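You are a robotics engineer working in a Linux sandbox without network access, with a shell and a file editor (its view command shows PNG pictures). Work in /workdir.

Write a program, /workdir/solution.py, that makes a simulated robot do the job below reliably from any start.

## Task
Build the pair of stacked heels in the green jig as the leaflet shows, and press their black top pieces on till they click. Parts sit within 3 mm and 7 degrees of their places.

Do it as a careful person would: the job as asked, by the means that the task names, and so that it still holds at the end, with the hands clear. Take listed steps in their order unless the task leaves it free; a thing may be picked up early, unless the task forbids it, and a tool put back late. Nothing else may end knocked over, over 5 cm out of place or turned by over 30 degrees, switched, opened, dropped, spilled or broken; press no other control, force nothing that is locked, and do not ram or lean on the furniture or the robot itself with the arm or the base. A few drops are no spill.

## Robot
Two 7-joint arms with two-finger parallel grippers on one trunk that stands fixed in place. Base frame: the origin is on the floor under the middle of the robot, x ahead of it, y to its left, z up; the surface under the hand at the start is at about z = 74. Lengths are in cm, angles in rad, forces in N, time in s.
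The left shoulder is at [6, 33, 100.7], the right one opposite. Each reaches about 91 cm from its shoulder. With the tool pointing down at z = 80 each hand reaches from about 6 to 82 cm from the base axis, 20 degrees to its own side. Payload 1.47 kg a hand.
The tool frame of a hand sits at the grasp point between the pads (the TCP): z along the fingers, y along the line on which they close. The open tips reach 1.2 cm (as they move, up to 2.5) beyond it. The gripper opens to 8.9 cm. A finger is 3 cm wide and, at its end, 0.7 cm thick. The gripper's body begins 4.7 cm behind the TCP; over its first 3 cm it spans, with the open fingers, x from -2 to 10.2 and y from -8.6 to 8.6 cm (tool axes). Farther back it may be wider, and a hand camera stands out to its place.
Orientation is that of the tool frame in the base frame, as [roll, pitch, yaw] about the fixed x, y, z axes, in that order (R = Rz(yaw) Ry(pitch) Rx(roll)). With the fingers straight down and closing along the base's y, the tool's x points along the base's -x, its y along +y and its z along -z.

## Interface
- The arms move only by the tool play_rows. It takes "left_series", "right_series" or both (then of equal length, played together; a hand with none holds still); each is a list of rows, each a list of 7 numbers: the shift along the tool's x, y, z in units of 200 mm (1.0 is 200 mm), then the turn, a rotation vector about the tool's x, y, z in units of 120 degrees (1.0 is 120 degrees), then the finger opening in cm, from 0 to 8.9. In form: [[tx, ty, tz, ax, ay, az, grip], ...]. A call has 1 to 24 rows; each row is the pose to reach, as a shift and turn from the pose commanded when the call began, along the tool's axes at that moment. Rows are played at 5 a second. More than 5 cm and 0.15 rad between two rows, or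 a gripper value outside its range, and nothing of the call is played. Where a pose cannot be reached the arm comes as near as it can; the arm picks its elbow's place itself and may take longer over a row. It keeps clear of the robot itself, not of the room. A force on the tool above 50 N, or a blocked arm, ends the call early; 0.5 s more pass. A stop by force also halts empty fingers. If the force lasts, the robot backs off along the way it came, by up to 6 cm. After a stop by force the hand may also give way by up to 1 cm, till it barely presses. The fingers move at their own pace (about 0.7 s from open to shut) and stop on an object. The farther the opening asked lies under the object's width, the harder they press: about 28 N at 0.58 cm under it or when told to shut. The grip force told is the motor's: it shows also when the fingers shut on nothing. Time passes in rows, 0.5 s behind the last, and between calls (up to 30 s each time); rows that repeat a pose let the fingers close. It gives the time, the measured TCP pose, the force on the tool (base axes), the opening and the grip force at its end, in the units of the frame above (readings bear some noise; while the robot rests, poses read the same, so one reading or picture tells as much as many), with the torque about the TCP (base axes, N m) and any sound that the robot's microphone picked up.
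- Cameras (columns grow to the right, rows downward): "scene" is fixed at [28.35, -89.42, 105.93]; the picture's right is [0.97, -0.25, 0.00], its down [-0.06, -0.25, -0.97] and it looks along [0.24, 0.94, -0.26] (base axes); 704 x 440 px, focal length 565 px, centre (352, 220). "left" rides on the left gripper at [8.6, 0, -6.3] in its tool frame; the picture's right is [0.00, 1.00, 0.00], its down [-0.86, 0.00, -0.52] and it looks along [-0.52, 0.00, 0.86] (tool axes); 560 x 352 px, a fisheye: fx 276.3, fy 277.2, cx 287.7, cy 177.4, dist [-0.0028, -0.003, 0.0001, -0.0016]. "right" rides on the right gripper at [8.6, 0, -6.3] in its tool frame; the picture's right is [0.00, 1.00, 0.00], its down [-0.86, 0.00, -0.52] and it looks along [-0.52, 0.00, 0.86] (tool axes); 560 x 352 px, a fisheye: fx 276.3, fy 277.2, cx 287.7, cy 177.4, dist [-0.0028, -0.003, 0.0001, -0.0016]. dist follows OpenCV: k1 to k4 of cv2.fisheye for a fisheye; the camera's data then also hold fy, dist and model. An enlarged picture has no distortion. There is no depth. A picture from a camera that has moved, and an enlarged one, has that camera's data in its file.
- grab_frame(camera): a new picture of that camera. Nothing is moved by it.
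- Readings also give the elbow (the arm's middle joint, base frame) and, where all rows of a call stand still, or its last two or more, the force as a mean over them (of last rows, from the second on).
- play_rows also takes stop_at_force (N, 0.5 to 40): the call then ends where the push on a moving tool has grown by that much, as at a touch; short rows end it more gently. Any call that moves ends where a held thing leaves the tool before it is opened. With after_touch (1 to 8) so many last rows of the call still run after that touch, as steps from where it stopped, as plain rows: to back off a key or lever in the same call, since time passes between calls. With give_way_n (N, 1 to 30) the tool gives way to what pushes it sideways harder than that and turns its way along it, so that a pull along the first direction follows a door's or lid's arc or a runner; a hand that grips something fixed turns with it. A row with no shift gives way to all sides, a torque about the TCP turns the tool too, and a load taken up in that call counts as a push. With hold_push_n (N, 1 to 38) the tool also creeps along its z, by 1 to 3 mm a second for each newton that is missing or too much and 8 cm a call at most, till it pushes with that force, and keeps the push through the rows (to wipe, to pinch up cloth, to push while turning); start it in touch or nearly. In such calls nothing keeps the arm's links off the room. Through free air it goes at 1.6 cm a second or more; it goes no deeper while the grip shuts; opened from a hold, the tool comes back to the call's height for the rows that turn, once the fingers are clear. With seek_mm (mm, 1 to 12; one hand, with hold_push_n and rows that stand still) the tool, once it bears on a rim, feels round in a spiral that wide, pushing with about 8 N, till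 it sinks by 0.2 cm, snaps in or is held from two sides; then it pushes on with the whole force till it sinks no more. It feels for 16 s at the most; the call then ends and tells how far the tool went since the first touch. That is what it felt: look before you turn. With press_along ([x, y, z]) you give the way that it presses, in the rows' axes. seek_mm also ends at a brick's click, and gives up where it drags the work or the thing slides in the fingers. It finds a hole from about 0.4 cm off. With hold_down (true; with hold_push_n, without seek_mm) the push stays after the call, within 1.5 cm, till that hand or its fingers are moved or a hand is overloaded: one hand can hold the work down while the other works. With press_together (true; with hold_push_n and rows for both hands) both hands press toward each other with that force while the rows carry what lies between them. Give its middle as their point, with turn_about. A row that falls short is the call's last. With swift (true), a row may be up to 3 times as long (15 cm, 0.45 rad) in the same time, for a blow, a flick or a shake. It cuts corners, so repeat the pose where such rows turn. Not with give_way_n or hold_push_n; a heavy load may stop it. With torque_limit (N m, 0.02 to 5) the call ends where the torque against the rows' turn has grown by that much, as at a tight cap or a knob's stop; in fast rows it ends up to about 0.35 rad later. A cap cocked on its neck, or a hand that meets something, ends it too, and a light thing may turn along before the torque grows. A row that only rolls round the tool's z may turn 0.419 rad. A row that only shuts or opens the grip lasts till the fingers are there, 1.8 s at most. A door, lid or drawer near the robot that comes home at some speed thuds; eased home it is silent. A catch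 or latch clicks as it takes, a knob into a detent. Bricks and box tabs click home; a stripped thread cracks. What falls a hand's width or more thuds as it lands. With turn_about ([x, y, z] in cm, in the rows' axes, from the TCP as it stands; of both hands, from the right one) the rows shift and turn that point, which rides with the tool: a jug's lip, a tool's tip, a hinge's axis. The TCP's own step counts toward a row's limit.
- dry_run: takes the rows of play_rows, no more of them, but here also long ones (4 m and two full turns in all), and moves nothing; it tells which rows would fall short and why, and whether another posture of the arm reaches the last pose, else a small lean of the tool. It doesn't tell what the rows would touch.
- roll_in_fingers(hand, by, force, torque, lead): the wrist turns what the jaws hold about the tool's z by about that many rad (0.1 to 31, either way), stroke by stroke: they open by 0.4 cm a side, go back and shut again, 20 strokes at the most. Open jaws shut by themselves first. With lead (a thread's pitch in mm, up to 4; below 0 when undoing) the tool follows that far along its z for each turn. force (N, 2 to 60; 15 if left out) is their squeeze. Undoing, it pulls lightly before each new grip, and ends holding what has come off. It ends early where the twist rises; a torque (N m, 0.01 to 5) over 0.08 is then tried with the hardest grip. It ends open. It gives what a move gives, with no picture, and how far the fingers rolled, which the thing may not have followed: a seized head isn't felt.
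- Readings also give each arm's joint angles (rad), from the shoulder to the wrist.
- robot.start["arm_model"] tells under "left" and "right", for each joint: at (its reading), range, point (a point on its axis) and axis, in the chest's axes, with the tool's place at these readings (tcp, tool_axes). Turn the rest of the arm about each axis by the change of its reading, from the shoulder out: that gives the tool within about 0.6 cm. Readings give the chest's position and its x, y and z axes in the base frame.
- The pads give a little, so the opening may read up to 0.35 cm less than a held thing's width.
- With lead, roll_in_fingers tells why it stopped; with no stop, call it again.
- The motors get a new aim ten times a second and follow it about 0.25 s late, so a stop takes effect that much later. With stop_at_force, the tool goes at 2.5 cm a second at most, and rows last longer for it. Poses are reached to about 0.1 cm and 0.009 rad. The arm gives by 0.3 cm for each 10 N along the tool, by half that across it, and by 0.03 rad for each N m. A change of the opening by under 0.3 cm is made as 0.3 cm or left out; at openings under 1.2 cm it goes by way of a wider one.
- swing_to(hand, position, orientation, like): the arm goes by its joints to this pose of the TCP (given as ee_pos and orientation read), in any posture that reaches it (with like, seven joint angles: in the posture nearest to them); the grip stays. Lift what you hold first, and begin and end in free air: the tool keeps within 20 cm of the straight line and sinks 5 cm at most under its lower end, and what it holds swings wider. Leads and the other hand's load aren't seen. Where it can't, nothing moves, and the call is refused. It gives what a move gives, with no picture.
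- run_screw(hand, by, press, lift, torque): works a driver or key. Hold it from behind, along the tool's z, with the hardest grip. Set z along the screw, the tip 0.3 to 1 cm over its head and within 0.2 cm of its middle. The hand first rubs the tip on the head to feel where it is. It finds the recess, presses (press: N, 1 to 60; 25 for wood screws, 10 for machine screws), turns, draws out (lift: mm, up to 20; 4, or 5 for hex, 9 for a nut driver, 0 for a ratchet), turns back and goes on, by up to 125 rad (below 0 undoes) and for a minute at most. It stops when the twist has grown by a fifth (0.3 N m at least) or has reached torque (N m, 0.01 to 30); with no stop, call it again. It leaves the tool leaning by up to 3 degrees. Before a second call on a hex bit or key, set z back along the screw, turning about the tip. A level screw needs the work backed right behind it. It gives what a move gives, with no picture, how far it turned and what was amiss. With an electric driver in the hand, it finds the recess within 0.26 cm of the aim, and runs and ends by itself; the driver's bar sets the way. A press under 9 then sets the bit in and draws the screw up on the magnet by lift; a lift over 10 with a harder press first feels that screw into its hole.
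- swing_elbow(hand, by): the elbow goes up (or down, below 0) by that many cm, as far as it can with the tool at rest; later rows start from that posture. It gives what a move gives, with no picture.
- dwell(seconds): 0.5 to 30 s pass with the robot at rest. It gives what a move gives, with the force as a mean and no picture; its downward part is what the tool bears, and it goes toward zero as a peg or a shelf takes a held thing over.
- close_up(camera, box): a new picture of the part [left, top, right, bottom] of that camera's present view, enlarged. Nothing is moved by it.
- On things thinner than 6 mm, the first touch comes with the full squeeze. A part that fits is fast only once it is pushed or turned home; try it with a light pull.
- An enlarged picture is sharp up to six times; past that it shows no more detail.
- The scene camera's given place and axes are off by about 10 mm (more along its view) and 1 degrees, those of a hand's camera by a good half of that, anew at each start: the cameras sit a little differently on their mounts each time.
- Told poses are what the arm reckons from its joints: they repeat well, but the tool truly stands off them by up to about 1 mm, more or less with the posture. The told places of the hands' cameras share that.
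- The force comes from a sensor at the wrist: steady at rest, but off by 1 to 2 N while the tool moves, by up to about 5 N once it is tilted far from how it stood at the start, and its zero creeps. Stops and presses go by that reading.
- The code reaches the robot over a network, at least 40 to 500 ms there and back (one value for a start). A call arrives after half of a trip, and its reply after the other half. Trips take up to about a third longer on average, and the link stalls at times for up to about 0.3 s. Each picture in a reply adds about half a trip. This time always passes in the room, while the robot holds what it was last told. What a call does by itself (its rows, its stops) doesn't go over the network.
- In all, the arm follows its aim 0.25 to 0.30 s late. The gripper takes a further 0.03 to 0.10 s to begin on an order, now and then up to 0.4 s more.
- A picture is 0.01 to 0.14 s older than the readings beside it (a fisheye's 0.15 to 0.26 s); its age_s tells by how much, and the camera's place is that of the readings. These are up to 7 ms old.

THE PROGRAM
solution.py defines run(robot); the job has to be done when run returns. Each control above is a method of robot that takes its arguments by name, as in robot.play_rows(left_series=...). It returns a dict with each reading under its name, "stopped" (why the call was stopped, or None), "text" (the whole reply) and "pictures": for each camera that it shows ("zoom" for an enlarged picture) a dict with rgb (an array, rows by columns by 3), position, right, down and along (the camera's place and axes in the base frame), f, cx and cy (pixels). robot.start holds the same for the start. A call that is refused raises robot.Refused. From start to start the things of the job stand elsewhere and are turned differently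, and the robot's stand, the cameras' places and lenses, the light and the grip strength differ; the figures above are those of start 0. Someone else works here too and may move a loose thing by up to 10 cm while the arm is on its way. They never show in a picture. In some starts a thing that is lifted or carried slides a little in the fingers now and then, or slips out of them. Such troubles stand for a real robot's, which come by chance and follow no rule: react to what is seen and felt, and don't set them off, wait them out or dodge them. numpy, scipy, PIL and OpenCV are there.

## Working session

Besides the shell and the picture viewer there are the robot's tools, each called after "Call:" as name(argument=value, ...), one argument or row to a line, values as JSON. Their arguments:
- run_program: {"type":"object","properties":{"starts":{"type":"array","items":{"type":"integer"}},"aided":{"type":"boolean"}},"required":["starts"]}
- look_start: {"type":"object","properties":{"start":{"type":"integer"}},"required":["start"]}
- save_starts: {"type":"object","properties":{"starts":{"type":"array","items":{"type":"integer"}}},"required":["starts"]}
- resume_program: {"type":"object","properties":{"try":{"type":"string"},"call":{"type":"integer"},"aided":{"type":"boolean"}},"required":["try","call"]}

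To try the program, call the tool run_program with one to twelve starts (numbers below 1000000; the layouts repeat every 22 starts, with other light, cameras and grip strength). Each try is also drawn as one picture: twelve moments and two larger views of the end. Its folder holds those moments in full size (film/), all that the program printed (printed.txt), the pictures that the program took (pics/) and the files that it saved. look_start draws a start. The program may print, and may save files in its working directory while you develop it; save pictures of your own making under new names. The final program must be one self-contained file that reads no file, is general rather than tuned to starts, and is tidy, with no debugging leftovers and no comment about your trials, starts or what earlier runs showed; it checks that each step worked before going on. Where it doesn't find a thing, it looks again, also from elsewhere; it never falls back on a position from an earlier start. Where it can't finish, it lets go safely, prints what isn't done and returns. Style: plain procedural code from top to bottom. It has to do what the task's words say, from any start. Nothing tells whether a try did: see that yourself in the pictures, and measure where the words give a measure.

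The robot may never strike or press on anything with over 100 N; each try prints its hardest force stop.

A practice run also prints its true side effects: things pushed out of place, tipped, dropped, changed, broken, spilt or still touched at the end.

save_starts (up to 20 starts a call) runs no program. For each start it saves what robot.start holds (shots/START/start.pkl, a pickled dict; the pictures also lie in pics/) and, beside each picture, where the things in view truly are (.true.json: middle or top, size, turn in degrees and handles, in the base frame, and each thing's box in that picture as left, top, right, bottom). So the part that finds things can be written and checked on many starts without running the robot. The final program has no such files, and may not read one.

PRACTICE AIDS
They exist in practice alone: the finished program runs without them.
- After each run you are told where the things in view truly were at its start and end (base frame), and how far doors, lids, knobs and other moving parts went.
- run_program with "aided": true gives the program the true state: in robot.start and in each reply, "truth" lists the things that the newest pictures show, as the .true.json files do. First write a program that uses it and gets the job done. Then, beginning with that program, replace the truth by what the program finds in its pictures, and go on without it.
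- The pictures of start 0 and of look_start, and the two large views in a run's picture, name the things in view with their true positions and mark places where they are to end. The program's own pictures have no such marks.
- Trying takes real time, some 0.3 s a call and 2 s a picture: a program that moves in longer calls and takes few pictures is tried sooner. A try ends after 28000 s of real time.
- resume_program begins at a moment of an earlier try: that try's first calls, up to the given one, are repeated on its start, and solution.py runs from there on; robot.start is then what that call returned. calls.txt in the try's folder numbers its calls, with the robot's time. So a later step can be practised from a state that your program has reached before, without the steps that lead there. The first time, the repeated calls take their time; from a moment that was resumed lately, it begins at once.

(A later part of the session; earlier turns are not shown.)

```bash
cd /workdir; wc -l dev/p*_*.py dev/dbg.py dev/f_*.py; cat dev/p1_base.py dev/p2_see.py
```

```text
  193 dev/p1_base.py
  402 dev/p2_see.py
  233 dev/p3_move.py
   98 dev/p4_survey.py
  194 dev/p5_plan.py
  265 dev/p6_handle.py
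  134 dev/p9_main.py
   79 dev/dbg.py
   18 dev/f_flip.py
 1616 total
"""Build a pair of stacked heels in the green jig, in the leaflet's order.

The hand cameras find the parts and are calibrated on the jig. Each part is taken, measured in
the fingers together with the place it goes to, lowered under a force guard and checked.
Lengths are in cm and angles in rad; poses are 4 x 4 matrices in the robot's base frame.
"""
from itertools import islice, product

import cv2
import numpy as np
from scipy.ndimage import gaussian_filter1d, map_coordinates
from scipy.optimize import least_squares, linear_sum_assignment
from scipy.spatial.transform import Rotation

# ---------------------------------------------------------------- the kit and the robot
# A layer's frame lies on its top face, at the centre of its round back, with y toward that back.
# A dowel's frame lies on its top end, the holder's and the jig's at the middle of the top face.
RADIUS = {'seat': 2.9, 'brown': 2.75, 'tan': 2.6, 'red': 2.45, 'top': 2.3}
HEIGHT = {'seat': 1.5, 'brown': 1.0, 'tan': 1.0, 'red': 1.0, 'top': 1.0,
          'dowel': 4.6, 'holder': 2.0, 'jig': 1.5}
LAYERS = list(RADIUS)
STEPS = ['seat', 'dowel', 'brown', 'tan', 'red', 'top']      # the leaflet's order
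COUNT = {kind: 4 if kind == 'dowel' else 2 for kind in STEPS}
NAME = {'seat': 'seat', 'dowel': 'dowel', 'brown': 'brown lift', 'tan': 'tan lift', 'red': 'red lift', 'top': 'top piece'}
BREAST = 2.8                       # from the centre of the round back to the flat face
HOLES = ((-1.1, -0.4), (1.1, -0.4))
DOWEL_RADIUS, DOWEL_TIP, DOWEL_TAPER = 0.4, 0.275, 0.13
DOWEL_SUNK = 1.1                   # depth of the seat's holes
HOLDER_HALF, HOLDER_HOLES, HOLDER_SUNK = (5.0, 2.25), (-2.5, 2.5), 1.4
JIG_HALF, POCKETS, POCKET_DEPTH, POCKET_PLAY = (12.5, 5.4), (-6.0, 6.0), 0.5, 0.1
LEAFLET_LEAN, LEAFLET_HALF = np.radians(30), 23.0

# Colours as log ratios to the bench beside them: brightness, red over green, green over blue.
COLOUR = {'seat': (0.70, -0.14, -0.18), 'brown': (-0.57, 0.18, 0.0), 'tan': (0.12, 0.17, 0.29),
          'red': (-0.48, 0.63, -0.14), 'top': (-0.98, -0.14, -0.20), 'holder': (0.29, 0.07, 0.14),
          'jig': (-0.2, -0.85, -0.05), 'bench': (0.0, 0.0, 0.0), 'shade': (-0.4, -0.02, -0.03)}

HANDS = ('left', 'right')
SIDE = {'left': 1, 'right': -1}
CAMERA_AT, CAMERA_TILT = np.array([8.6, 0, -6.3]), np.radians(31.1)
WRIST_BACK, WRIST_ASIDE, ARM_REACH = 24.7, 7.6, 64.4
MAX_TWIST = np.radians(165)
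OPEN = 8.9
BENCH = 74.0
CARRY = 7.5                        # height above the bench that clears the holders and the heels
UP = np.array([0.0, 0.0, 1.0])

world = {}                         # the robot, its last reading and all that was found so far


class Trouble(Exception):
    """A step did not work out."""


# ---------------------------------------------------------------- geometry
def pose(shift=(0, 0, 0), turn=(0, 0, 0)):
    T = np.eye(4)
    T[:3, :3], T[:3, 3] = Rotation.from_rotvec(np.array(turn, float)).as_matrix(), shift
    return T


def flat(x, y, z, yaw):
    return pose((x, y, z), (0, 0, yaw))


def inverse(T):
    return np.linalg.inv(T)


def apply(T, points):
    return np.asarray(points, float) @ T[:3, :3].T + T[:3, 3]


def raised(T, by):
    return pose((0, 0, by)) @ T


def turn_of(T):
    return Rotation.from_matrix(T[:3, :3]).as_rotvec()


def yaw_of(T):
    return np.arctan2(T[1, 0], T[0, 0])


def tilt_of(T):
    return np.arccos(np.clip(T[2, 2], -1, 1))


def wrap(angle):
    return (angle + np.pi) % (2 * np.pi) - np.pi


def heading(angle):
    return np.array([np.cos(angle), np.sin(angle), 0.0])


def apart(A, B):
    return np.linalg.norm(A[:2, 3] - B[:2, 3])


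def tool_pose(point, azimuth, lean=0.0, at=(0, 0, 0)):
    """The tool with its camera toward azimuth, its fingers leaning that way, and `at` on point."""
    return (pose(point, (0, 0, azimuth)) @ pose(turn=(np.pi, 0, 0)) @ pose(turn=(0, lean, 0))
            @ pose(-np.array(at, float)))


def azimuth_of(T):
    return np.arctan2(T[0, 1], -T[1, 1])


def d_outline(radius, play=0.0):
    """Points and outward normals round a layer, or round a pocket with that play."""
    half = 0.925 * radius
    t = np.linspace(0.12, 0.9, 7)
    a = np.linspace(0.06, np.pi - 0.06, 22)
    side = np.c_[half + (radius - half) * t, BREAST * (t - 1)]
    out = np.tile(np.array([BREAST, half - radius]) / np.hypot(BREAST, half - radius), (7, 1))
    arc = np.c_[np.cos(a), np.sin(a)]
    front = np.c_[np.linspace(-0.9, 0.9, 14) * half, np.full(14, -BREAST)]
    normals = np.vstack([out, arc, out * [-1, 1], np.tile([0, -1], (14, 1))])
    return np.vstack([side, radius * arc, side * [-1, 1], front]) + play * normals, normals


def box_outline(half, corner, spacing):
    points, normals = [], []
    for axis, sign in product((0, 1), (-1, 1)):
        span = half[1 - axis] - corner
        for along in np.linspace(-span, span, int(2 * span / spacing) + 1):
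            points.append(np.roll([sign * half[axis], along], axis))
            normals.append(np.roll([sign, 0], axis))
    return np.array(points, float), np.array(normals, float)


def ring(centre, radius, count=12):
    a = (np.arange(count) + 0.5) * 2 * np.pi / count
    normals = np.c_[np.cos(a), np.sin(a)]
    return centre + radius * normals, normals


def footprint(kind):
    if kind in RADIUS:
        return d_outline(RADIUS[kind])
    if kind == 'dowel':
        return ring((0, 0), DOWEL_RADIUS)
    return box_outline(JIG_HALF if kind == 'jig' else HOLDER_HALF, 0.6, 0.7 if kind == 'jig' else 0.4)


FOOTPRINT = {kind: footprint(kind) for kind in HEIGHT}


def outline_of(kind, T):
    rim = FOOTPRINT[kind][0]
    return apply(T, np.c_[rim, np.zeros(len(rim))])


def beside(kind, T, points):
    """About how far points lie outside a thing's outline; below zero they are within it."""
    rim, normals = FOOTPRINT[kind]
    return (apply(inverse(T), points)[:, :2] @ normals.T - (rim * normals).sum(1)).max(1)


def outside(kind, T, points):
    """About how far points lie outside a thing and the room just under it."""
    height = apply(inverse(T), points)[:, 2]
    return np.max([beside(kind, T, points), height, -height - HEIGHT[kind] - 1.5], axis=0)


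def middle_of(kind, T):
    return apply(T, (0, 0, -HEIGHT[kind] / 2))


def lying(middle, yaw, slope=0.0):
    """A fallen dowel: its top end points toward yaw and up by slope, and its x axis points up."""
    return flat(*middle, yaw) @ pose(turn=(0, np.pi / 2 - slope, 0)) @ flat(0, 0, HEIGHT['dowel'] / 2, np.pi)


def has_fallen(kind, T):
    return kind == 'dowel' and tilt_of(T) > 0.4


def corners(kind, T, margin=0.0):
    """The corners of the box round a thing."""
    rim = FOOTPRINT[kind][0]
    low, high = np.r_[rim.min(0), -HEIGHT[kind]] - margin, np.r_[rim.max(0), 0] + margin
    return apply(T, list(product(*zip(low, high))))


def tip_length(gap):
    """How far the fingertips reach past the tool's point at an opening."""
    return np.interp(gap, (0, 1.5, 3, 4.5, 5.5, 6.5, 7.5, 8.9), (2.45, 2.51, 2.48, 2.33, 2.18, 1.94, 1.7, 1.2))


# ---------------------------------------------------------------- pictures
def make_view(picture, hand):
    told = np.eye(4)
    told[:3] = np.column_stack([picture[key] for key in ('right', 'down', 'along', 'position')])
    return dict(picture, hand=hand, told=told, image=picture['rgb'].astype(np.float32), tool=tool_now(hand),
                blocks=finger_blocks(tool_now(hand), gap_now(hand)))


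def eye_of(view):
    return view['told'] @ world['mount'][view['hand']]


def finger_blocks(tool, gap):
    """Boxes that hide what lies behind them: frame, low corner, high corner."""
    tip, blocks = tip_length(gap), []
    for half, thick, top, bottom in ((1.6, 0.9, 4.2, -0.1), (1.6, 1.5, 4.2, 0.7), (1.6, 4.5, 12, 3.4)):
        for side in (-1, 1):
            near, far = side * (gap / 2 - 0.05), side * (gap / 2 + thick)
            blocks.append((tool, (-half, min(near, far), tip - top), (half, max(near, far), tip - bottom)))
    return blocks


def block_of(kind, T, margin=0.15):
    box = corners(kind, np.eye(4), margin)
    return T, box[0], box[-1]


def project(view, points, eye=None):
    c = apply(inverse(eye_of(view) if eye is None else eye), points)
    if view.get('model') == 'fisheye':
        r = np.hypot(c[..., 0], c[..., 1]) + 1e-9
        angle = np.minimum(np.arctan2(r, c[..., 2]), 1.5)
        scale = angle * np.polyval([*view['dist'][::-1], 1], angle ** 2) / r
    else:
        scale = 1 / np.maximum(c[..., 2], 1e-3)
    return c[..., :2] * scale[..., None] * (view['f'], view.get('fy', view['f'])) + (view['cx'], view['cy'])


def in_sight(view, points, blocks=()):
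    """Which points lie inside the picture and behind no block."""
    uv, eye = project(view, points), eye_of(view)[:3, 3]
    seen = (uv > 4).all(-1) & (uv < np.array(view['rgb'].shape[1::-1]) - 4).all(-1)
    if view.get('model') == 'fisheye':
        seen &= np.hypot(uv[..., 0] - view['cx'], uv[..., 1] - view['cy']) < 0.95 * view['f']
    for T, low, high in [*view['blocks'], *blocks]:
        start = apply(inverse(T), eye)
        ray = apply(inverse(T), points) - start + 1e-9
        a, b = (low - start) / ray, (high - start) / ray
        seen &= np.maximum(np.minimum(a, b).max(-1), 0) > np.minimum(np.maximum(a, b).min(-1), 1)
    return seen


def wide_view(hand):
    view = world['lens'][hand] = make_view(ask('grab_frame', camera=hand)['pictures'][hand], hand)
    return view


def view_from(hand, tool):
    """The geometry of a wide picture that the hand would take at a pose."""
    lens = world['lens'][hand]
    return dict(lens, told=tool @ inverse(lens['tool']) @ lens['told'], blocks=[])


def close_view(hand, points, margin=14):
    """An enlarged picture that holds the points."""
    lens = view_from(hand, tool_now(hand))
    uv, size = project(lens, points), lens['rgb'].shape[1::-1]
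    box = np.r_[np.clip(uv.min(0) - margin, 0, np.subtract(size, 30)), np.clip(uv.max(0) + margin, 30, size)]
    return make_view(ask('close_up', camera=hand, box=[int(v) for v in box])['pictures']['zoom'], hand)


# ---------------------------------------------------------------- fitting shapes to edges
def rim_edges(points, normals, depth):
    """The top edge of a wall and, where the wall has depth, its foot. Rows: point, tangent, facing."""
    zero = np.zeros((len(points), 1))
    tangents = np.hstack([-normals[:, 1:], normals[:, :1], zero])
    top = np.hstack([points, zero, tangents, 0 * tangents])
    foot = np.hstack([points, zero - depth, tangents, normals, zero])
    return np.vstack([top, foot]) if depth else top


def dowel_edges(eye, whole):
    """The outline of a dowel as seen from eye, in its own frame; or that of its top end alone."""
    length, distance, toward = HEIGHT['dowel'], np.hypot(eye[0], eye[1]) + 1e-9, np.arctan2(eye[1], eye[0])
    rows = []
    for side in (-1, 1):
        at = DOWEL_RADIUS * heading(toward + side * np.arccos(min(DOWEL_RADIUS / distance, 1)))
        for depth in np.arange(0.25, length - 0.2 if whole else 1.6, 0.27):
            rows.append([[at[0], at[1], -depth, 0, 0, 1, 0, 0, 0]])
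    for end, out in ((0, 1), (-length, -1))[:1 + whole]:
        beyond = out * (eye[2] - end)
        steep = abs(beyond) * (DOWEL_RADIUS - DOWEL_TIP) > distance * DOWEL_TAPER
        radius, z = (DOWEL_RADIUS, end - out * DOWEL_TAPER) if steep else (DOWEL_TIP, end)
        if beyond > 0:
            rows.append(rim_edges(*ring((0, 0), DOWEL_TIP, 16), 0) + np.eye(9)[2] * end)
        if steep or beyond <= 0:
            for a in toward + np.pi * (beyond > 0) + np.linspace(-1, 1, 9):
                rows.append([[*(radius * heading(a) + z * UP), *heading(a + np.pi / 2), 0, 0, 0]])
    return np.vstack(rows)


def shape_edges(kind, eye):
    if kind in ('dowel', 'tip'):
        return dowel_edges(eye, kind == 'dowel')
    if kind == 'holder':
        return rim_edges(*FOOTPRINT[kind], HEIGHT[kind])
    if kind == 'holes':
        return np.vstack([rim_edges(*ring(hole, 0.41), 0) for hole in HOLES])
    if kind in ('jig', 'pocket'):
        points, normals = d_outline(RADIUS['seat'], POCKET_PLAY)
        if kind == 'pocket':
            return rim_edges(points, -normals, POCKET_DEPTH)
        pockets = [rim_edges(points + (x, 0), -normals, POCKET_DEPTH) for x in POCKETS]
        return np.vstack([rim_edges(*FOOTPRINT[kind], 0), *pockets])
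    lift = kind not in ('seat', 'top')
    rows = [rim_edges(*d_outline(RADIUS[kind], -0.015 * lift), HEIGHT[kind] - 0.03 * lift)]
    if kind != 'top':
        rows += [rim_edges(*ring(hole, 0.435 if lift else 0.41), 0) for hole in HOLES]
    return np.vstack(rows)


def edge_scores(view, kind, guesses, blur):
    """How well the shape's edges lie on edges of the picture, for each guess at its pose."""
    guesses, eye = np.array(guesses), eye_of(view)[:3, 3]
    rows = shape_edges(kind, apply(inverse(guesses[len(guesses) // 2]), eye))
    points, tangents, walls = (np.einsum('gij,nj->gni', guesses[:, :3, :3], rows[:, k:k + 3]) for k in (0, 3, 6))
    points = points + guesses[:, None, :3, 3]
    uv = project(view, points)
    along = project(view, points + 0.02 * tangents) - uv
    along /= np.linalg.norm(along, axis=-1, keepdims=True) + 1e-9
    sigma = blur * view['f'] / np.linalg.norm(points.mean((0, 1)) - eye)
    soft = cv2.GaussianBlur(view['image'], (0, 0), max(1.0, sigma / 3))
    dx, dy = (cv2.Sobel(soft, cv2.CV_32F, *order) / 8 for order in ((1, 0), (0, 1)))
    xx, xy, yy = (dx * dx).sum(2), (dx * dy).sum(2), (dy * dy).sum(2)
    level = xx + yy + (4.0 / max(1.0, sigma / 3)) ** 2
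    cos2, sin2 = (map_coordinates(cv2.GaussianBlur(field / level, (0, 0), sigma), uv.T[::-1] - 0.5, order=1).T
                  for field in (xx - yy, 2 * xy))
    match = cos2 * (along[..., 1] ** 2 - along[..., 0] ** 2) - sin2 * 2 * along[..., 0] * along[..., 1]
    shown = ((walls * (eye - points)).sum(-1) >= 0) & in_sight(view, points)
    return (match * shown).sum(1) / (shown.sum(1) + 20)


def edges_near(view, kind, T, span, blocks):
    """For each visible edge point of the shape, the picture's three best edges across it."""
    eye = apply(inverse(T), eye_of(view)[:3, 3])
    rows = shape_edges(kind, eye)
    rows = rows[((eye - rows[:, :3]) * rows[:, 6:]).sum(1) >= 0]
    shown = in_sight(view, apply(T, rows[:, :3]), blocks)
    rows = rows[shown]
    if len(rows) < 12:
        return None
    uv = project(view, apply(T, rows[:, :3]))
    along = project(view, apply(T, rows[:, :3] + 0.02 * rows[:, 3:6])) - uv
    along /= np.linalg.norm(along, axis=1, keepdims=True) + 1e-9
    across = along[:, ::-1] * (1, -1)
    scale = view['f'] / np.linalg.norm(eye)
    steps = np.arange(-span * scale - 4, span * scale + 4.1, 0.5)
    grid = (uv[:, None, None] + steps[:, None, None] * across[:, None, None]
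            + np.array([-1.5, 0, 1.5])[:, None] * along[:, None, None] - 0.5)
    profile = np.stack([map_coordinates(view['image'][..., k], [grid[..., 1], grid[..., 0]], order=1,
                                        mode='nearest').mean(2) for k in range(3)], -1)
    slope = 2 * np.linalg.norm(gaussian_filter1d(profile, 1.6, axis=1, order=1), axis=2)
    before, here, after = slope[:, 3:-5], slope[:, 4:-4], slope[:, 5:-3]
    peaks = np.where((here > before) & (here >= after), here, 0)
    best = np.argsort(-peaks, axis=1)[:, :3]
    offsets = steps[4:-4] + 0.25 * (before - after) / np.minimum(before - 2 * here + after, -1e-6)
    strength = np.take_along_axis(peaks, best, 1)
    return dict(points=rows[:, :3], across=across, scale=scale, share=shown.mean(),
                found=(uv * across).sum(1)[:, None] + np.take_along_axis(offsets, best, 1),
                trust=strength ** 2 / (strength ** 2 + 9 + (0.25 * strength[:, :1]) ** 2))


def edge_misses(view, edges, T, width, eye=None):
    """Distances in cm from the shape's points to their likeliest edges, and weights for them."""
    at = (project(view, apply(T, edges['points']), eye) * edges['across']).sum(1)
    misses = (edges['found'] - at[:, None]) / edges['scale']
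    weights = edges['trust'] * np.exp(-0.5 * (misses / width) ** 2)
    best = weights.argmax(1)[:, None]
    return np.take_along_axis(misses, best, 1)[:, 0], np.take_along_axis(weights, best, 1)[:, 0]


def fit(views, kind, guess, spread, span=0.3, blocks=()):
    """Refine a pose on the pictures' edges. spread: how far it may lie from the guess, in its own axes.

    Gives the pose and the share of the visible outline that the pictures bear out."""
    state, stiffness = np.zeros(6), np.diag(1 / np.square(spread))
    for reach in (span, span / 2, span / 3):
        sets = [(view, edges_near(view, kind, guess @ pose(state[:3], state[3:]), reach, blocks)) for view in views]
        sets = [(view, edges) for view, edges in sets if edges]
        if not sets:
            return guess, 0.0
        finest = max(0.035, *(0.8 / edges['scale'] for _, edges in sets))
        for width in np.geomspace(max(reach / 2, finest), max(reach / 4, finest), 4):
            trials = [guess @ pose(s[:3], s[3:]) for s in state + np.vstack([np.zeros(6), 1e-4 * np.eye(6)])]
            matrix, push = stiffness, -stiffness @ state
            for view, edges in sets:
                at = np.array([(project(view, apply(T, edges['points'])) * edges['across']).sum(1) for T in trials])
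                slopes = (at[1:] - at[0]) / 1e-4 / edges['scale']
                misses, weights = edge_misses(view, edges, trials[0], width)
                pull = slopes * weights / finest ** 2
                matrix, push = matrix + pull @ slopes.T, push + pull @ misses
            state = state + np.linalg.solve(matrix, push)
    T = guess @ pose(state[:3], state[3:])
    return T, np.mean([edge_misses(view, edges, T, finest)[1].mean() * min(1, edges['share'] / 0.35)
                       for view, edges in sets])


def likeliest(views, kind, guesses, step, keep):
    scores = sum(edge_scores(view, kind, guesses, step / 2) for view in views)
    return [guesses[k] for k in np.argsort(-scores)[:keep]]


def search(views, kind, guesses, spread, step, keep=3):
    """The best fit from the likeliest few of many guesses that lie about step apart."""
    fits = [fit(views, kind, guess, spread, step) for guess in likeliest(views, kind, guesses, step, keep)]
    return max(fits, key=lambda found: found[1])


# ---------------------------------------------------------------- finding things on the bench
CELL = 0.2
LYING = (1, 1, 0.1, 0.01, 0.01, 0.3)        # spread of a thing that lies flat at a known height


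def log_colour(rgb):
    r, g, b = np.moveaxis(np.log(rgb + 3), -1, 0)
    return np.stack([(r + g + b) / 3, r - g, g - b], -1)


def colour_map(view):
    """The bench seen from above: its points, their colours relative to the bare bench, what is in sight."""
    if 'map' not in view:
        eye = eye_of(view)[:3, 3]
        extent = min(45, 1.8 * (eye[2] - BENCH))
        ticks = np.arange(-extent, extent, CELL)
        x, y = np.meshgrid(eye[0] + ticks, eye[1] + ticks, indexing='ij')
        points = np.stack([x, y, np.full_like(x, BENCH + 0.8)], -1)
        uv = (project(view, points) - 0.5).astype(np.float32)
        colour = log_colour(cv2.remap(cv2.GaussianBlur(view['image'], (0, 0), 1), uv, None, cv2.INTER_LINEAR))
        seen = in_sight(view, points) & (np.hypot(x - eye[0], y - eye[1]) < extent)
        wooden = seen & (colour[..., 1] > 0.05) & (colour[..., 2] > 0.15)
        bench = np.median(colour[wooden if wooden.sum() > 0.2 * seen.sum() else seen], axis=0)
        for slack in (1.5, 1.0):
            bare = seen & (np.abs(colour - bench) < slack * np.array([0.2, 0.06, 0.07])).all(-1)
            sums = cv2.blur(cv2.blur(np.dstack([colour, np.ones_like(x)]) * bare[..., None], (71, 71)), (71, 71))
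            bench = (sums[..., :3] + 0.01 * bench) / (sums[..., 3:] + 0.01)
        view['map'] = points, colour - bench, seen
    return view['map']


def colour_names(relative):
    """Index into COLOUR of the nearest known colour."""
    return np.argmin([(((relative - tone) / (0.14, 0.06, 0.06)) ** 2).sum(-1) for tone in COLOUR.values()], axis=0)


def regions(points, mask, thinnest, least, most):
    """The connected parts of a mask whose area in cm2 lies between least and most, as their points."""
    mask = cv2.morphologyEx(mask.astype(np.uint8), cv2.MORPH_OPEN, np.ones((thinnest, thinnest), np.uint8))
    count, labels, stats, _ = cv2.connectedComponentsWithStats(mask)
    return [points[labels == k] for k in range(1, count) if least < stats[k, 4] * CELL ** 2 < most]


def patches(view, kind, least, most):
    points, relative, seen = colour_map(view)
    if 'names' not in view:
        view['names'] = colour_names(relative)
    return regions(points, seen & (view['names'] == list(COLOUR).index(kind)), 3, least, most)


def long_axis(points):
    """Middle, direction, length and width of the box round some points."""
    centre, size, angle = cv2.minAreaRect(points[:, :2].astype(np.float32))
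    return np.array(centre), np.radians(angle + 90 * (size[1] > size[0])), max(size), min(size)


def scatter(poses, reach, step):
    """The poses, each shifted sideways over a grid."""
    ticks = np.arange(-reach, reach + 1e-6, step)
    return [T + np.outer((dx, dy, 0, 0), (0, 0, 0, 1)) for T in poses for dx in ticks for dy in ticks]


def find_jig(view):
    found = []
    for patch in patches(view, 'jig', 120, 320):
        centre, yaw, length, width = long_axis(patch)
        if 21 < length < 29 and 8.5 < width < 14:
            guesses = scatter([flat(*centre, BENCH + HEIGHT['jig'], yaw + turn) for turn in (0, np.pi)], 0.9, 0.3)
            found.append(search([view], 'jig', guesses, (1, 1, 1, 0.02, 0.02, 0.1), 0.6, keep=6))
    return max(found, key=lambda one: one[1], default=(None, 0.0))


def find_leaflet(views):
    """The middle of the leaflet's foot, with y pointing into its stand; None if it is not in sight."""
    rims = []
    for view in views:
        for patch in patches(view, 'seat', 60, 1e5):
            if apart(pose(patch.mean(0)), world['jig']) < 50 and patch[:, 0].min() > world['jig'][0, 3]:
                rims.append(patch)
    if not rims:
        return None
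    points, best = np.vstack(rims)[::5], None
    for angle in np.radians(np.arange(-50, 51, 1)):
        depth = points @ heading(angle)
        near = np.percentile(depth, 0.3)
        foot = points[depth < near + 1.0] @ heading(angle + np.pi / 2)
        cover = len(np.unique(np.round(foot)))
        if best is None or (cover, len(foot)) > best[0]:
            middle = np.percentile(foot, (1, 99)).mean()
            best = (cover, len(foot)), near * heading(angle) + middle * heading(angle + np.pi / 2), angle
    return flat(best[1][0], best[1][1], BENCH, best[2] - np.pi / 2)


def before_leaflet(points):
    """About how far points lie outside the leaflet and its stand."""
    if world['leaflet'] is None:
        return np.full(len(points), 99.0)
    x, y, z = apply(inverse(world['leaflet']), points).T
    return np.maximum(np.abs(x) - LEAFLET_HALF, z * np.sin(LEAFLET_LEAN) - y * np.cos(LEAFLET_LEAN))


def dowels_in(view, holder):
    """The dowels that stand in a holder; an empty hole shows dark."""
    dowels, grey = [], view['image'].mean(2)
    for x in HOLDER_HOLES:
        circles = [apply(holder, np.c_[ring((x, 0), radius)[0], np.zeros(12)]) for radius in (0.2, 1.2)]
        hole, wood = (np.median(map_coordinates(grey, project(view, circle).T[::-1] - 0.5, order=1, mode='nearest'))
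                      for circle in circles)
        if hole > 0.45 * wood or not in_sight(view, circles[0]).all():
            dowels.append(holder @ pose((x, 0, HEIGHT['dowel'] - HOLDER_SUNK)))
    return dowels


def upturned(view, kind, T):
    """Whether a layer lies wrong side up: a seat has its holes on top, a top piece underneath."""
    if kind not in ('seat', 'top'):
        return False
    holes = fit([view], 'holes', T, (0.04, 0.04, 0.02, 0.005, 0.005, 0.01), 0.15)[1] > 0.55
    return holes == (kind == 'top')


def thing_at(view, kind, T, support):
    """An entry for the list of loose things; nearer and clearer sightings are worth more."""
    return dict(kind=kind, T=T, support=support, worth=support / np.linalg.norm(T[:3, 3] - eye_of(view)[:3, 3]),
                dowels=dowels_in(view, T) if kind == 'holder' else [])


def find_things(view):
    """The layers and dowel holders that lie flat on the bench in a wide picture."""
    found, eye = [], eye_of(view)[:3, 3]
    for kind in (*LAYERS, 'holder'):
        for patch in patches(view, kind, *((22, 80) if kind == 'holder' else (9, 45))):
            centre, yaw, _, _ = long_axis(patch)
            middle = np.array([[*centre, BENCH + 0.2]])
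            if before_leaflet(middle)[0] < 0.5 or beside('jig', world['jig'], middle)[0] < 0:
                continue
            if kind == 'holder':
                centre = centre + (eye[:2] - centre) * 0.8 / (eye[2] - BENCH)
            yaws = yaw + np.array([-0.1, 0, 0.1]) if kind == 'holder' else np.arange(30) * np.pi / 15
            guesses = scatter([flat(*centre, BENCH + HEIGHT[kind], yaw) for yaw in yaws], 0.8, 0.4)
            T, support = search([view], kind, guesses, LYING, 0.5)
            if support > 0.4:
                found.append(thing_at(view, kind, T, support))
    return found


def stray_patches(view, kind, known):
    """Patches of a kind's colour, the likeliest first, that none of the known things accounts for."""
    points, relative, seen = colour_map(view)
    alike = ('dowel', 'holder', 'seat', 'tan') if kind == 'dowel' else (kind,)
    if kind == 'dowel':
        mask = (relative[..., 0] > 0.18) & (np.abs(relative[..., 1]) < 0.25) & (relative[..., 2] > -0.1)
    else:
        mask = colour_names(relative) == list(COLOUR).index(kind)
    mask &= seen
    blocks = [block_of(other, T, 0.3) for other, T in known if other in alike]
    mask[mask] = in_sight(view, points[mask], blocks) & (before_leaflet(points[mask]) > 0.8)
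    size = 3.7 if kind == 'dowel' else 25
    found = regions(points, mask, 2 if kind == 'dowel' else 3, size / 5, size * 3)
    return sorted(found, key=lambda patch: abs(np.log(len(patch) * CELL ** 2 / size)))


def find_stray(above, views, kind, patch):
    """The pose of a part that may lie tilted and on anything, from its patch in a view from above and two more."""
    centre, yaw, _, _ = long_axis(patch)
    eye, spot = eye_of(above)[:3, 3], np.r_[centre, patch[0, 2]]
    if kind == 'dowel':
        shapes = scatter([lying(spot, yaw + turn) for turn in np.arange(-0.3, 0.31, 0.1)], 1.5, 0.25)
    else:
        shapes = scatter([flat(*spot, turn) for turn in np.arange(30) * np.pi / 15], 1.2, 0.4)
    found = []
    for shape in likeliest([above], kind, shapes, 0.6, 4):
        middle = middle_of(kind, shape)
        if kind == 'dowel':
            tilts = [slope * shape[:3, 1] for slope in np.arange(-0.6, 0.61, 0.2)]
        else:
            tilts = [np.zeros(3)] + [tilt * heading(a) for tilt in (0.2, 0.45) for a in np.arange(8) * np.pi / 4]
        guesses = [pose(eye + (middle - eye) * (BENCH + height - eye[2]) / (middle[2] - eye[2]), tilt)
                   @ pose(-middle) @ shape for height in np.arange(0.4, 7, 0.5) for tilt in tilts]
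        spread = (0.6, 0.6, 0.6, 0.15, 0.15, 0.01 if kind == 'dowel' else 0.2)
        found.append(search(views, kind, scatter(guesses, 0.3, 0.3), spread, 0.5))
    return max(found, key=lambda one: one[1])
```

```bash
cd /workdir; cat dev/p3_move.py dev/p4_survey.py
```

```text
# ---------------------------------------------------------------- moving
def ask(control, **arguments):
    """Call one of the robot's controls and keep what it reports."""
    try:
        reply = getattr(world['robot'], control)(**arguments)
    except world['robot'].Refused as refusal:
        raise Trouble('%s was refused: %s' % (control, refusal))
    if 'left_ee_pos' in reply:
        world['reading'] = reply
    if any(line.startswith('heard:') and ('snap' in line or 'click' in line) for line in reply['text'].splitlines()):
        world['click'] = True
    return reply


def tool_now(hand):
    T = np.eye(4)
    T[:3, :3] = Rotation.from_euler('xyz', world['reading'][hand + '_orientation']).as_matrix()
    T[:3, 3] = world['reading'][hand + '_ee_pos']
    return T


def gap_now(hand):
    return world['reading'][hand + '_finger_gap']


def load_of(hand):
    return world['load'] if world['load'] and world['load']['hand'] == hand else None


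def stretch(hand, tool):
    """How far the wrist has to be from the shoulder for a tool pose, and how far it has to twist."""
    x, y, z = tool[:3, :3].T @ (apply(tool, (0, 0, -WRIST_BACK)) - world['shoulder'][hand])
    return np.hypot(np.hypot(x, y) - WRIST_ASIDE, z), np.arctan2(y, x)


def reachable(hand, *tools):
    return all(20 < length <= ARM_REACH and abs(twist) <= MAX_TWIST
               for length, twist in (stretch(hand, tool) for tool in tools))


def bearing(hand, point):
    x, y = point[:2] - world['shoulder'][hand][:2]
    return np.arctan2(y, x)


def finger_points(gap):
    """Points on the outside of the fingers, in the tool's frame."""
    outline = ((1.5, 0, 0), (1.5, 0.7, 0), (1.0, 1.3, 0.9), (1.5, 0, 1.3), (1.5, 0.7, 1.3), (1.5, 0, 2.6),
               (1.5, 0.7, 2.6), (1.0, 1.3, 2.6), (1.5, 1.8, 4.2), (0.8, 3.0, 5.8), (0.8, 4.3, 7.5))
    x, y, z = np.array(outline).T
    return np.vstack([np.c_[a * x, b * (gap / 2 + y), tip_length(gap) - z]
                      for a in (-1, -0.5, 0, 0.5, 1) for b in (-1, 1)])


PALM = np.array([point for box in (((-2, 0, 2), np.linspace(-5, 5, 9), (-4.7,)), ((7, 8.6, 10.2), (-2, 0, 2), (-4.7, -7.5)),
                                   ((-6.3, -4), (-2, 0, 2), (-8, -12)), ((-4.5, 4.5), (-4, 0, 4), (-15, -20, -25)))
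                 for point in product(*box)])


def room_for(hand, tool, gap, obstacles):
    """The least distance from the hand at a pose to the obstacles, the leaflet and the bench."""
    twist = stretch(hand, tool)[1]
    wrist = apply(tool, (-WRIST_ASIDE * np.cos(twist), -WRIST_ASIDE * np.sin(twist), -WRIST_BACK))
    bulk = np.vstack([apply(tool, PALM), wrist + [(x, y, -6) for x in (-4, 0, 4) for y in (-4, 0, 4)]])
    points = np.vstack([apply(tool, finger_points(gap)), bulk])
    if points[:, 2].min() < BENCH - 0.15:
        return 0.0
    room = min(before_leaflet(points).min() - 1, bulk[:, 2].min() - BENCH - 0.5)
    return min([room] + [outside(kind, T, points).min() for kind, T in obstacles if apart(T, tool) < 35])


def play(hand, tools, **options):
    """Pass through tool poses, one a row. Gives the last reply.

    Rows count from the commanded pose, which no reading tells: it is tracked in world['aim']."""
    for first in range(0, len(tools), 24):
        batch = tools[first:first + 24]
        rows = [[float(v) for v in (*step[:3, 3] / 20, *turn_of(step) / np.radians(120), world['grip'][hand])]
                for step in inverse(world['aim'][hand]) @ np.array(batch)]
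        reply = ask('play_rows', **{hand + '_series': rows}, **options)
        off = inverse(batch[-1]) @ tool_now(hand)
        share = 1 if reply['stopped'] else max(0.25, 1 - 0.07 / (np.linalg.norm(off[:3, 3]) + 1e-9))
        world['aim'][hand] = batch[-1] @ pose(share * off[:3, 3], share * turn_of(off))
        load = load_of(hand)
        if load and (gap_now(hand) < load['width'] - 0.55 or 'left the tool' in str(reply['stopped'])):
            let_go(load)
            raise Trouble('a %s slipped out of the fingers' % NAME[load['kind']])
        if reply['stopped']:
            break
    return reply


def leg(start, goal, pace, turn=None):
    """Evenly spaced poses after start up to goal, turning about the vertical by turn."""
    turn = wrap(azimuth_of(goal) - azimuth_of(start)) if turn is None else turn
    rest = turn_of(inverse(start) @ pose(turn=-turn * UP) @ goal)
    shift = goal[:3, 3] - start[:3, 3]
    count = int(max(1, np.ceil(np.linalg.norm(shift) / pace), np.ceil(np.hypot(turn, np.linalg.norm(rest)) / 0.12)))
    tools = []
    for t in np.arange(1, count + 1) / count:
        tools.append(pose(turn=t * turn * UP) @ start @ pose(turn=t * rest))
        tools[-1][:3, 3] = start[:3, 3] + t * shift
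    return tools


def through(hand, stages, **options):
    """Go along straight lines; stages: the pose that each ends at, and the length of its rows."""
    tools = [world['aim'][hand]]
    for goal, pace in stages:
        tools += leg(tools[-1], goal, pace)
    return play(hand, tools[1:] + tools[-1:], **options)


def short_of(hand, tool):
    """How far the fingertips are from where a tool pose would have them."""
    return np.linalg.norm(apply(tool_now(hand), (0, 0, 2)) - apply(tool, (0, 0, 2)))


def set_grip(hand, opening):
    world['grip'][hand] = float(np.clip(opening, 0, OPEN))
    play(hand, [world['aim'][hand]] * 3)


def rise(hand):
    aim = world['aim'][hand]
    through(hand, [(raised(aim, 1.5), 0.5), (drawn_in(hand, lifted(hand, raised(aim, 5))), 1.5)])


def let_go(move):
    """Open the fingers and rise from the thing."""
    hand = move['hand']
    world['load'], world['last spot'] = None, tool_now(hand)[:3, 3]
    set_grip(hand, move['width'] + move['spare'])
    rise(hand)


def body_of(hand):
    """Points on the outside of the hand and its load, in the tool's frame."""
    load = load_of(hand)
    if load:
        return np.vstack([finger_points(load['width']), PALM, corners(load['kind'], inverse(load['grasp']))])
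    return np.vstack([finger_points(world['grip'][hand]), PALM])


def drawn_in(hand, tool):
    """The pose, pulled toward the shoulder till it is in reach and clear of the leaflet."""
    body = body_of(hand)
    for _ in range(100):
        if stretch(hand, tool)[0] <= ARM_REACH + 0.1 and before_leaflet(apply(tool, body)).min() > 0.5:
            break
        tool = pose(-0.3 * heading(bearing(hand, tool[:3, 3]))) @ tool
    return tool


def lifted(hand, tool):
    """The pose, raised till the hand and its load are over the tops of all things."""
    return raised(tool, max(0, BENCH + CARRY - apply(tool, body_of(hand))[:, 2].min()))


def cross_to(hand, goal):
    """Go up, over the tops of all things and down to a pose. Tells whether the hand got there."""
    start = world['aim'][hand]
    last_joint = SIDE[hand] * world['reading'][hand + '_joint angles'][6]
    twist = last_joint + wrap(stretch(hand, start)[1] - last_joint)
    about = stretch(hand, goal)[1] - twist + bearing(hand, goal[:3, 3]) - bearing(hand, start[:3, 3])
    turn = about + wrap(azimuth_of(goal) - azimuth_of(start) - about)
    over_start, over_goal = lifted(hand, start), lifted(hand, goal)
    way = leg(start, over_start, 1.0)
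    way += [drawn_in(hand, lifted(hand, tool)) for tool in leg(over_start, over_goal, 3.0, turn)]
    through(hand, [(tool, 4.0) for tool in way] + [(goal, 1.5)])
    return short_of(hand, goal) < 0.8


def cramped(hand):
    """Whether the two upright shoulder joints have wound up against each other."""
    joints = world['reading'][hand + '_joint angles']
    return abs(joints[0] - joints[2]) > 1.6


def park(hand):
    """Go to the hand's own side of the bench and unwind the arm there."""
    spot = (58, 50 * SIDE[hand], BENCH + (16 if load_of(hand) else 24))
    cross_to(hand, drawn_in(hand, tool_pose(spot, 0.3 * SIDE[hand])))
    if cramped(hand):
        reading = world['reading']
        try:
            ask('swing_to', hand=hand, position=list(reading[hand + '_ee_pos']),
                orientation=list(reading[hand + '_orientation']), like=[-0.3, 0.3, 0.0, 1.8, 0.0, 1.3, 0.0])
        except Trouble:
            return
        world['aim'][hand] = tool_now(hand)


def travel(hand, goal):
    if not cross_to(hand, goal):
        park(hand)
        if not cross_to(hand, goal):
            raise Trouble('the %s hand did not get where it was sent' % hand)


def take_turn(hand):
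    """Clear the other hand out of the way and make this one ready."""
    if world['busy'] not in (None, hand):
        park(world['busy'])
    world['busy'] = hand
    if cramped(hand):
        park(hand)


def aimed_at(point, azimuth, lean, distance):
    """The tool pose whose camera has a point in the middle of its picture."""
    return tool_pose(point, azimuth, lean, CAMERA_AT + distance * np.array([-np.sin(CAMERA_TILT), 0, np.cos(CAMERA_TILT)]))


def look_at(hand, point, turn, lean, distance):
    """Point the camera at something, turned by turn from the way that the arm reaches out."""
    point = np.array(point, float)
    travel(hand, drawn_in(hand, lifted(hand, aimed_at(point, bearing(hand, point) + turn, lean, distance))))


def vantage(hand, tool, points, backs):
    """A pose above tool and back from it by one of some lengths, from which the camera sees most of the points."""
    load, best = load_of(hand), None
    for back in backs:
        trial = drawn_in(hand, lifted(hand, pose(-back * heading(azimuth_of(tool))) @ tool))
        blocks = finger_blocks(trial, load['width'] if load else world['grip'][hand])
        blocks += [block_of(load['kind'], trial @ inverse(load['grasp']))] if load else []
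        share = in_sight(view_from(hand, trial), points, blocks).mean()
        if best is None or share > best[0] + 0.15:
            best = share, trial
    return best[1]


# ---------------------------------------------------------------- survey and calibration
def survey_spots(hand, shift=0.0):
    """Points from above which the camera covers this hand's half of the bench."""
    return [np.array([x + shift, SIDE[hand] * (y - shift), BENCH]) for x, y in ((45, 40), (45, 12), (70, 12), (70, 40))]


def view_down(hand, point, distance):
    """A wide picture from straight above a point, with the fingers out of the way."""
    world['grip'][hand] = OPEN
    travel(hand, drawn_in(hand, aimed_at(point, 0.5 * bearing(hand, point), CAMERA_TILT, distance)))
    return wide_view(hand)


def adjust_mount(hand, sightings, jig):
    """Fit the camera's true place on the hand, and the jig's pose, to all views of the jig."""
    def unpack(state):
        return pose(state[:3], state[3:6]), flat(*state[6:10])

    mount = world['mount'][hand]
    state = np.r_[mount[:3, 3], turn_of(mount), jig[:3, 3], yaw_of(jig), np.zeros(3 * len(sightings))]
    sets = []
    for view, T in sightings:
        seen = eye_of(view) @ T
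        edges = edges_near(view, 'jig', seen, 0.12, ())
        misses, weights = edge_misses(view, edges, seen, 0.05)
        at = (project(view, apply(seen, edges['points'])) * edges['across']).sum(1)
        sets.append((view, edges, at + misses * edges['scale'], np.sqrt(weights)))

    def errors(state):
        mount, jig = unpack(state)
        parts = [state[:3] / 1.5, state[3:6] / 0.03, [(state[8] - BENCH - HEIGHT['jig']) / 0.02], state[10:] / 0.02]
        for (view, edges, found, weights), slack in zip(sets, state[10:].reshape(-1, 3)):
            at = (project(view, apply(jig, edges['points']) + slack, view['told'] @ mount) * edges['across']).sum(1)
            parts.append((at - found) * weights / 1.5)
        return np.concatenate(parts)

    return unpack(least_squares(errors, state, x_scale='jac').x)


def calibrate(hand, views):
    """Look at the jig from several sides to learn how the camera really sits on the hand. Gives the jig's pose."""
    sightings, jig = [], world['jig']
    for view in views:
        T, support = find_jig(view)
        if support > 0.5:
            sightings.append((view, inverse(eye_of(view)) @ T))
    if sightings:
        world['mount'][hand], jig = adjust_mount(hand, sightings, jig)
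    take_turn(hand)
    near = min((apply(jig, (x, 0, 0)) for x in (-3, 3)), key=lambda p: np.linalg.norm(p - world['shoulder'][hand]))
    for turn, lean, distance in ((140, 0, 24), (70, 0, 18), (0, 30, 15), (0, 10, 24), (-70, 0, 18), (-140, 0, 18)):
        look_at(hand, near, np.radians(turn), np.radians(lean), distance)
        view = close_view(hand, apply(jig, [(x, y, 0) for x in (-9, 9) for y in (-6, 6)]))
        T, support = search([view], 'jig', scatter([jig], 2.4, 0.3), (1, 1, 1, 0.02, 0.02, 0.05), 0.8)
        if support > 0.5:
            sightings.append((view, inverse(eye_of(view)) @ T))
            world['mount'][hand], jig = adjust_mount(hand, sightings, jig)
    if len(sightings) < 4:
        raise Trouble('the %s camera could not be calibrated on the jig' % hand)
    return jig


def remember(view, found):
    """Bring the list of loose things up to date with what was found in a wide picture."""
    for thing in found:
        if thing['support'] < 0.55 or in_sight(view, outline_of(thing['kind'], thing['T'])).mean() < 0.9:
            continue
        same = [old for old in world['things'] if old['kind'] != 'dowel' and apart(old['T'], thing['T']) < 3
                and (old['kind'] == thing['kind'] or abs(old['T'][2, 3] - thing['T'][2, 3]) < 0.7)]
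        if all(old['worth'] < thing['worth'] if old['kind'] == thing['kind'] else old['support'] < thing['support']
               for old in same):
            world['things'] = [old for old in world['things'] if not any(old is one for one in same)] + [thing]


def survey():
    """Find the jig, calibrate both cameras on it, and list the leaflet and the parts."""
    views = {hand: [] for hand in HANDS}
    for shift in (0, 6):
        for hand in HANDS:
            take_turn(hand)
            views[hand] += [view_down(hand, spot, 38) for spot in survey_spots(hand, shift)]
        jig, support = max((find_jig(view) for hand in HANDS for view in views[hand]), key=lambda one: one[1])
        if support > 0.5:
            break
    else:
        raise Trouble('the jig was not found')
    world['jig'] = flat(*jig[:2, 3], BENCH + HEIGHT['jig'], yaw_of(jig))
    both = views['left'] + views['right']
    world['leaflet'] = find_leaflet(both)
    world['jigs'] = {hand: calibrate(hand, views[hand]) for hand in HANDS[::-1]}
    world['jig'] = world['jigs']['left']
    for view in both:
        del view['map'], view['names']
    world['leaflet'] = find_leaflet(both)
    for view in both:
        remember(view, find_things(view))
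```

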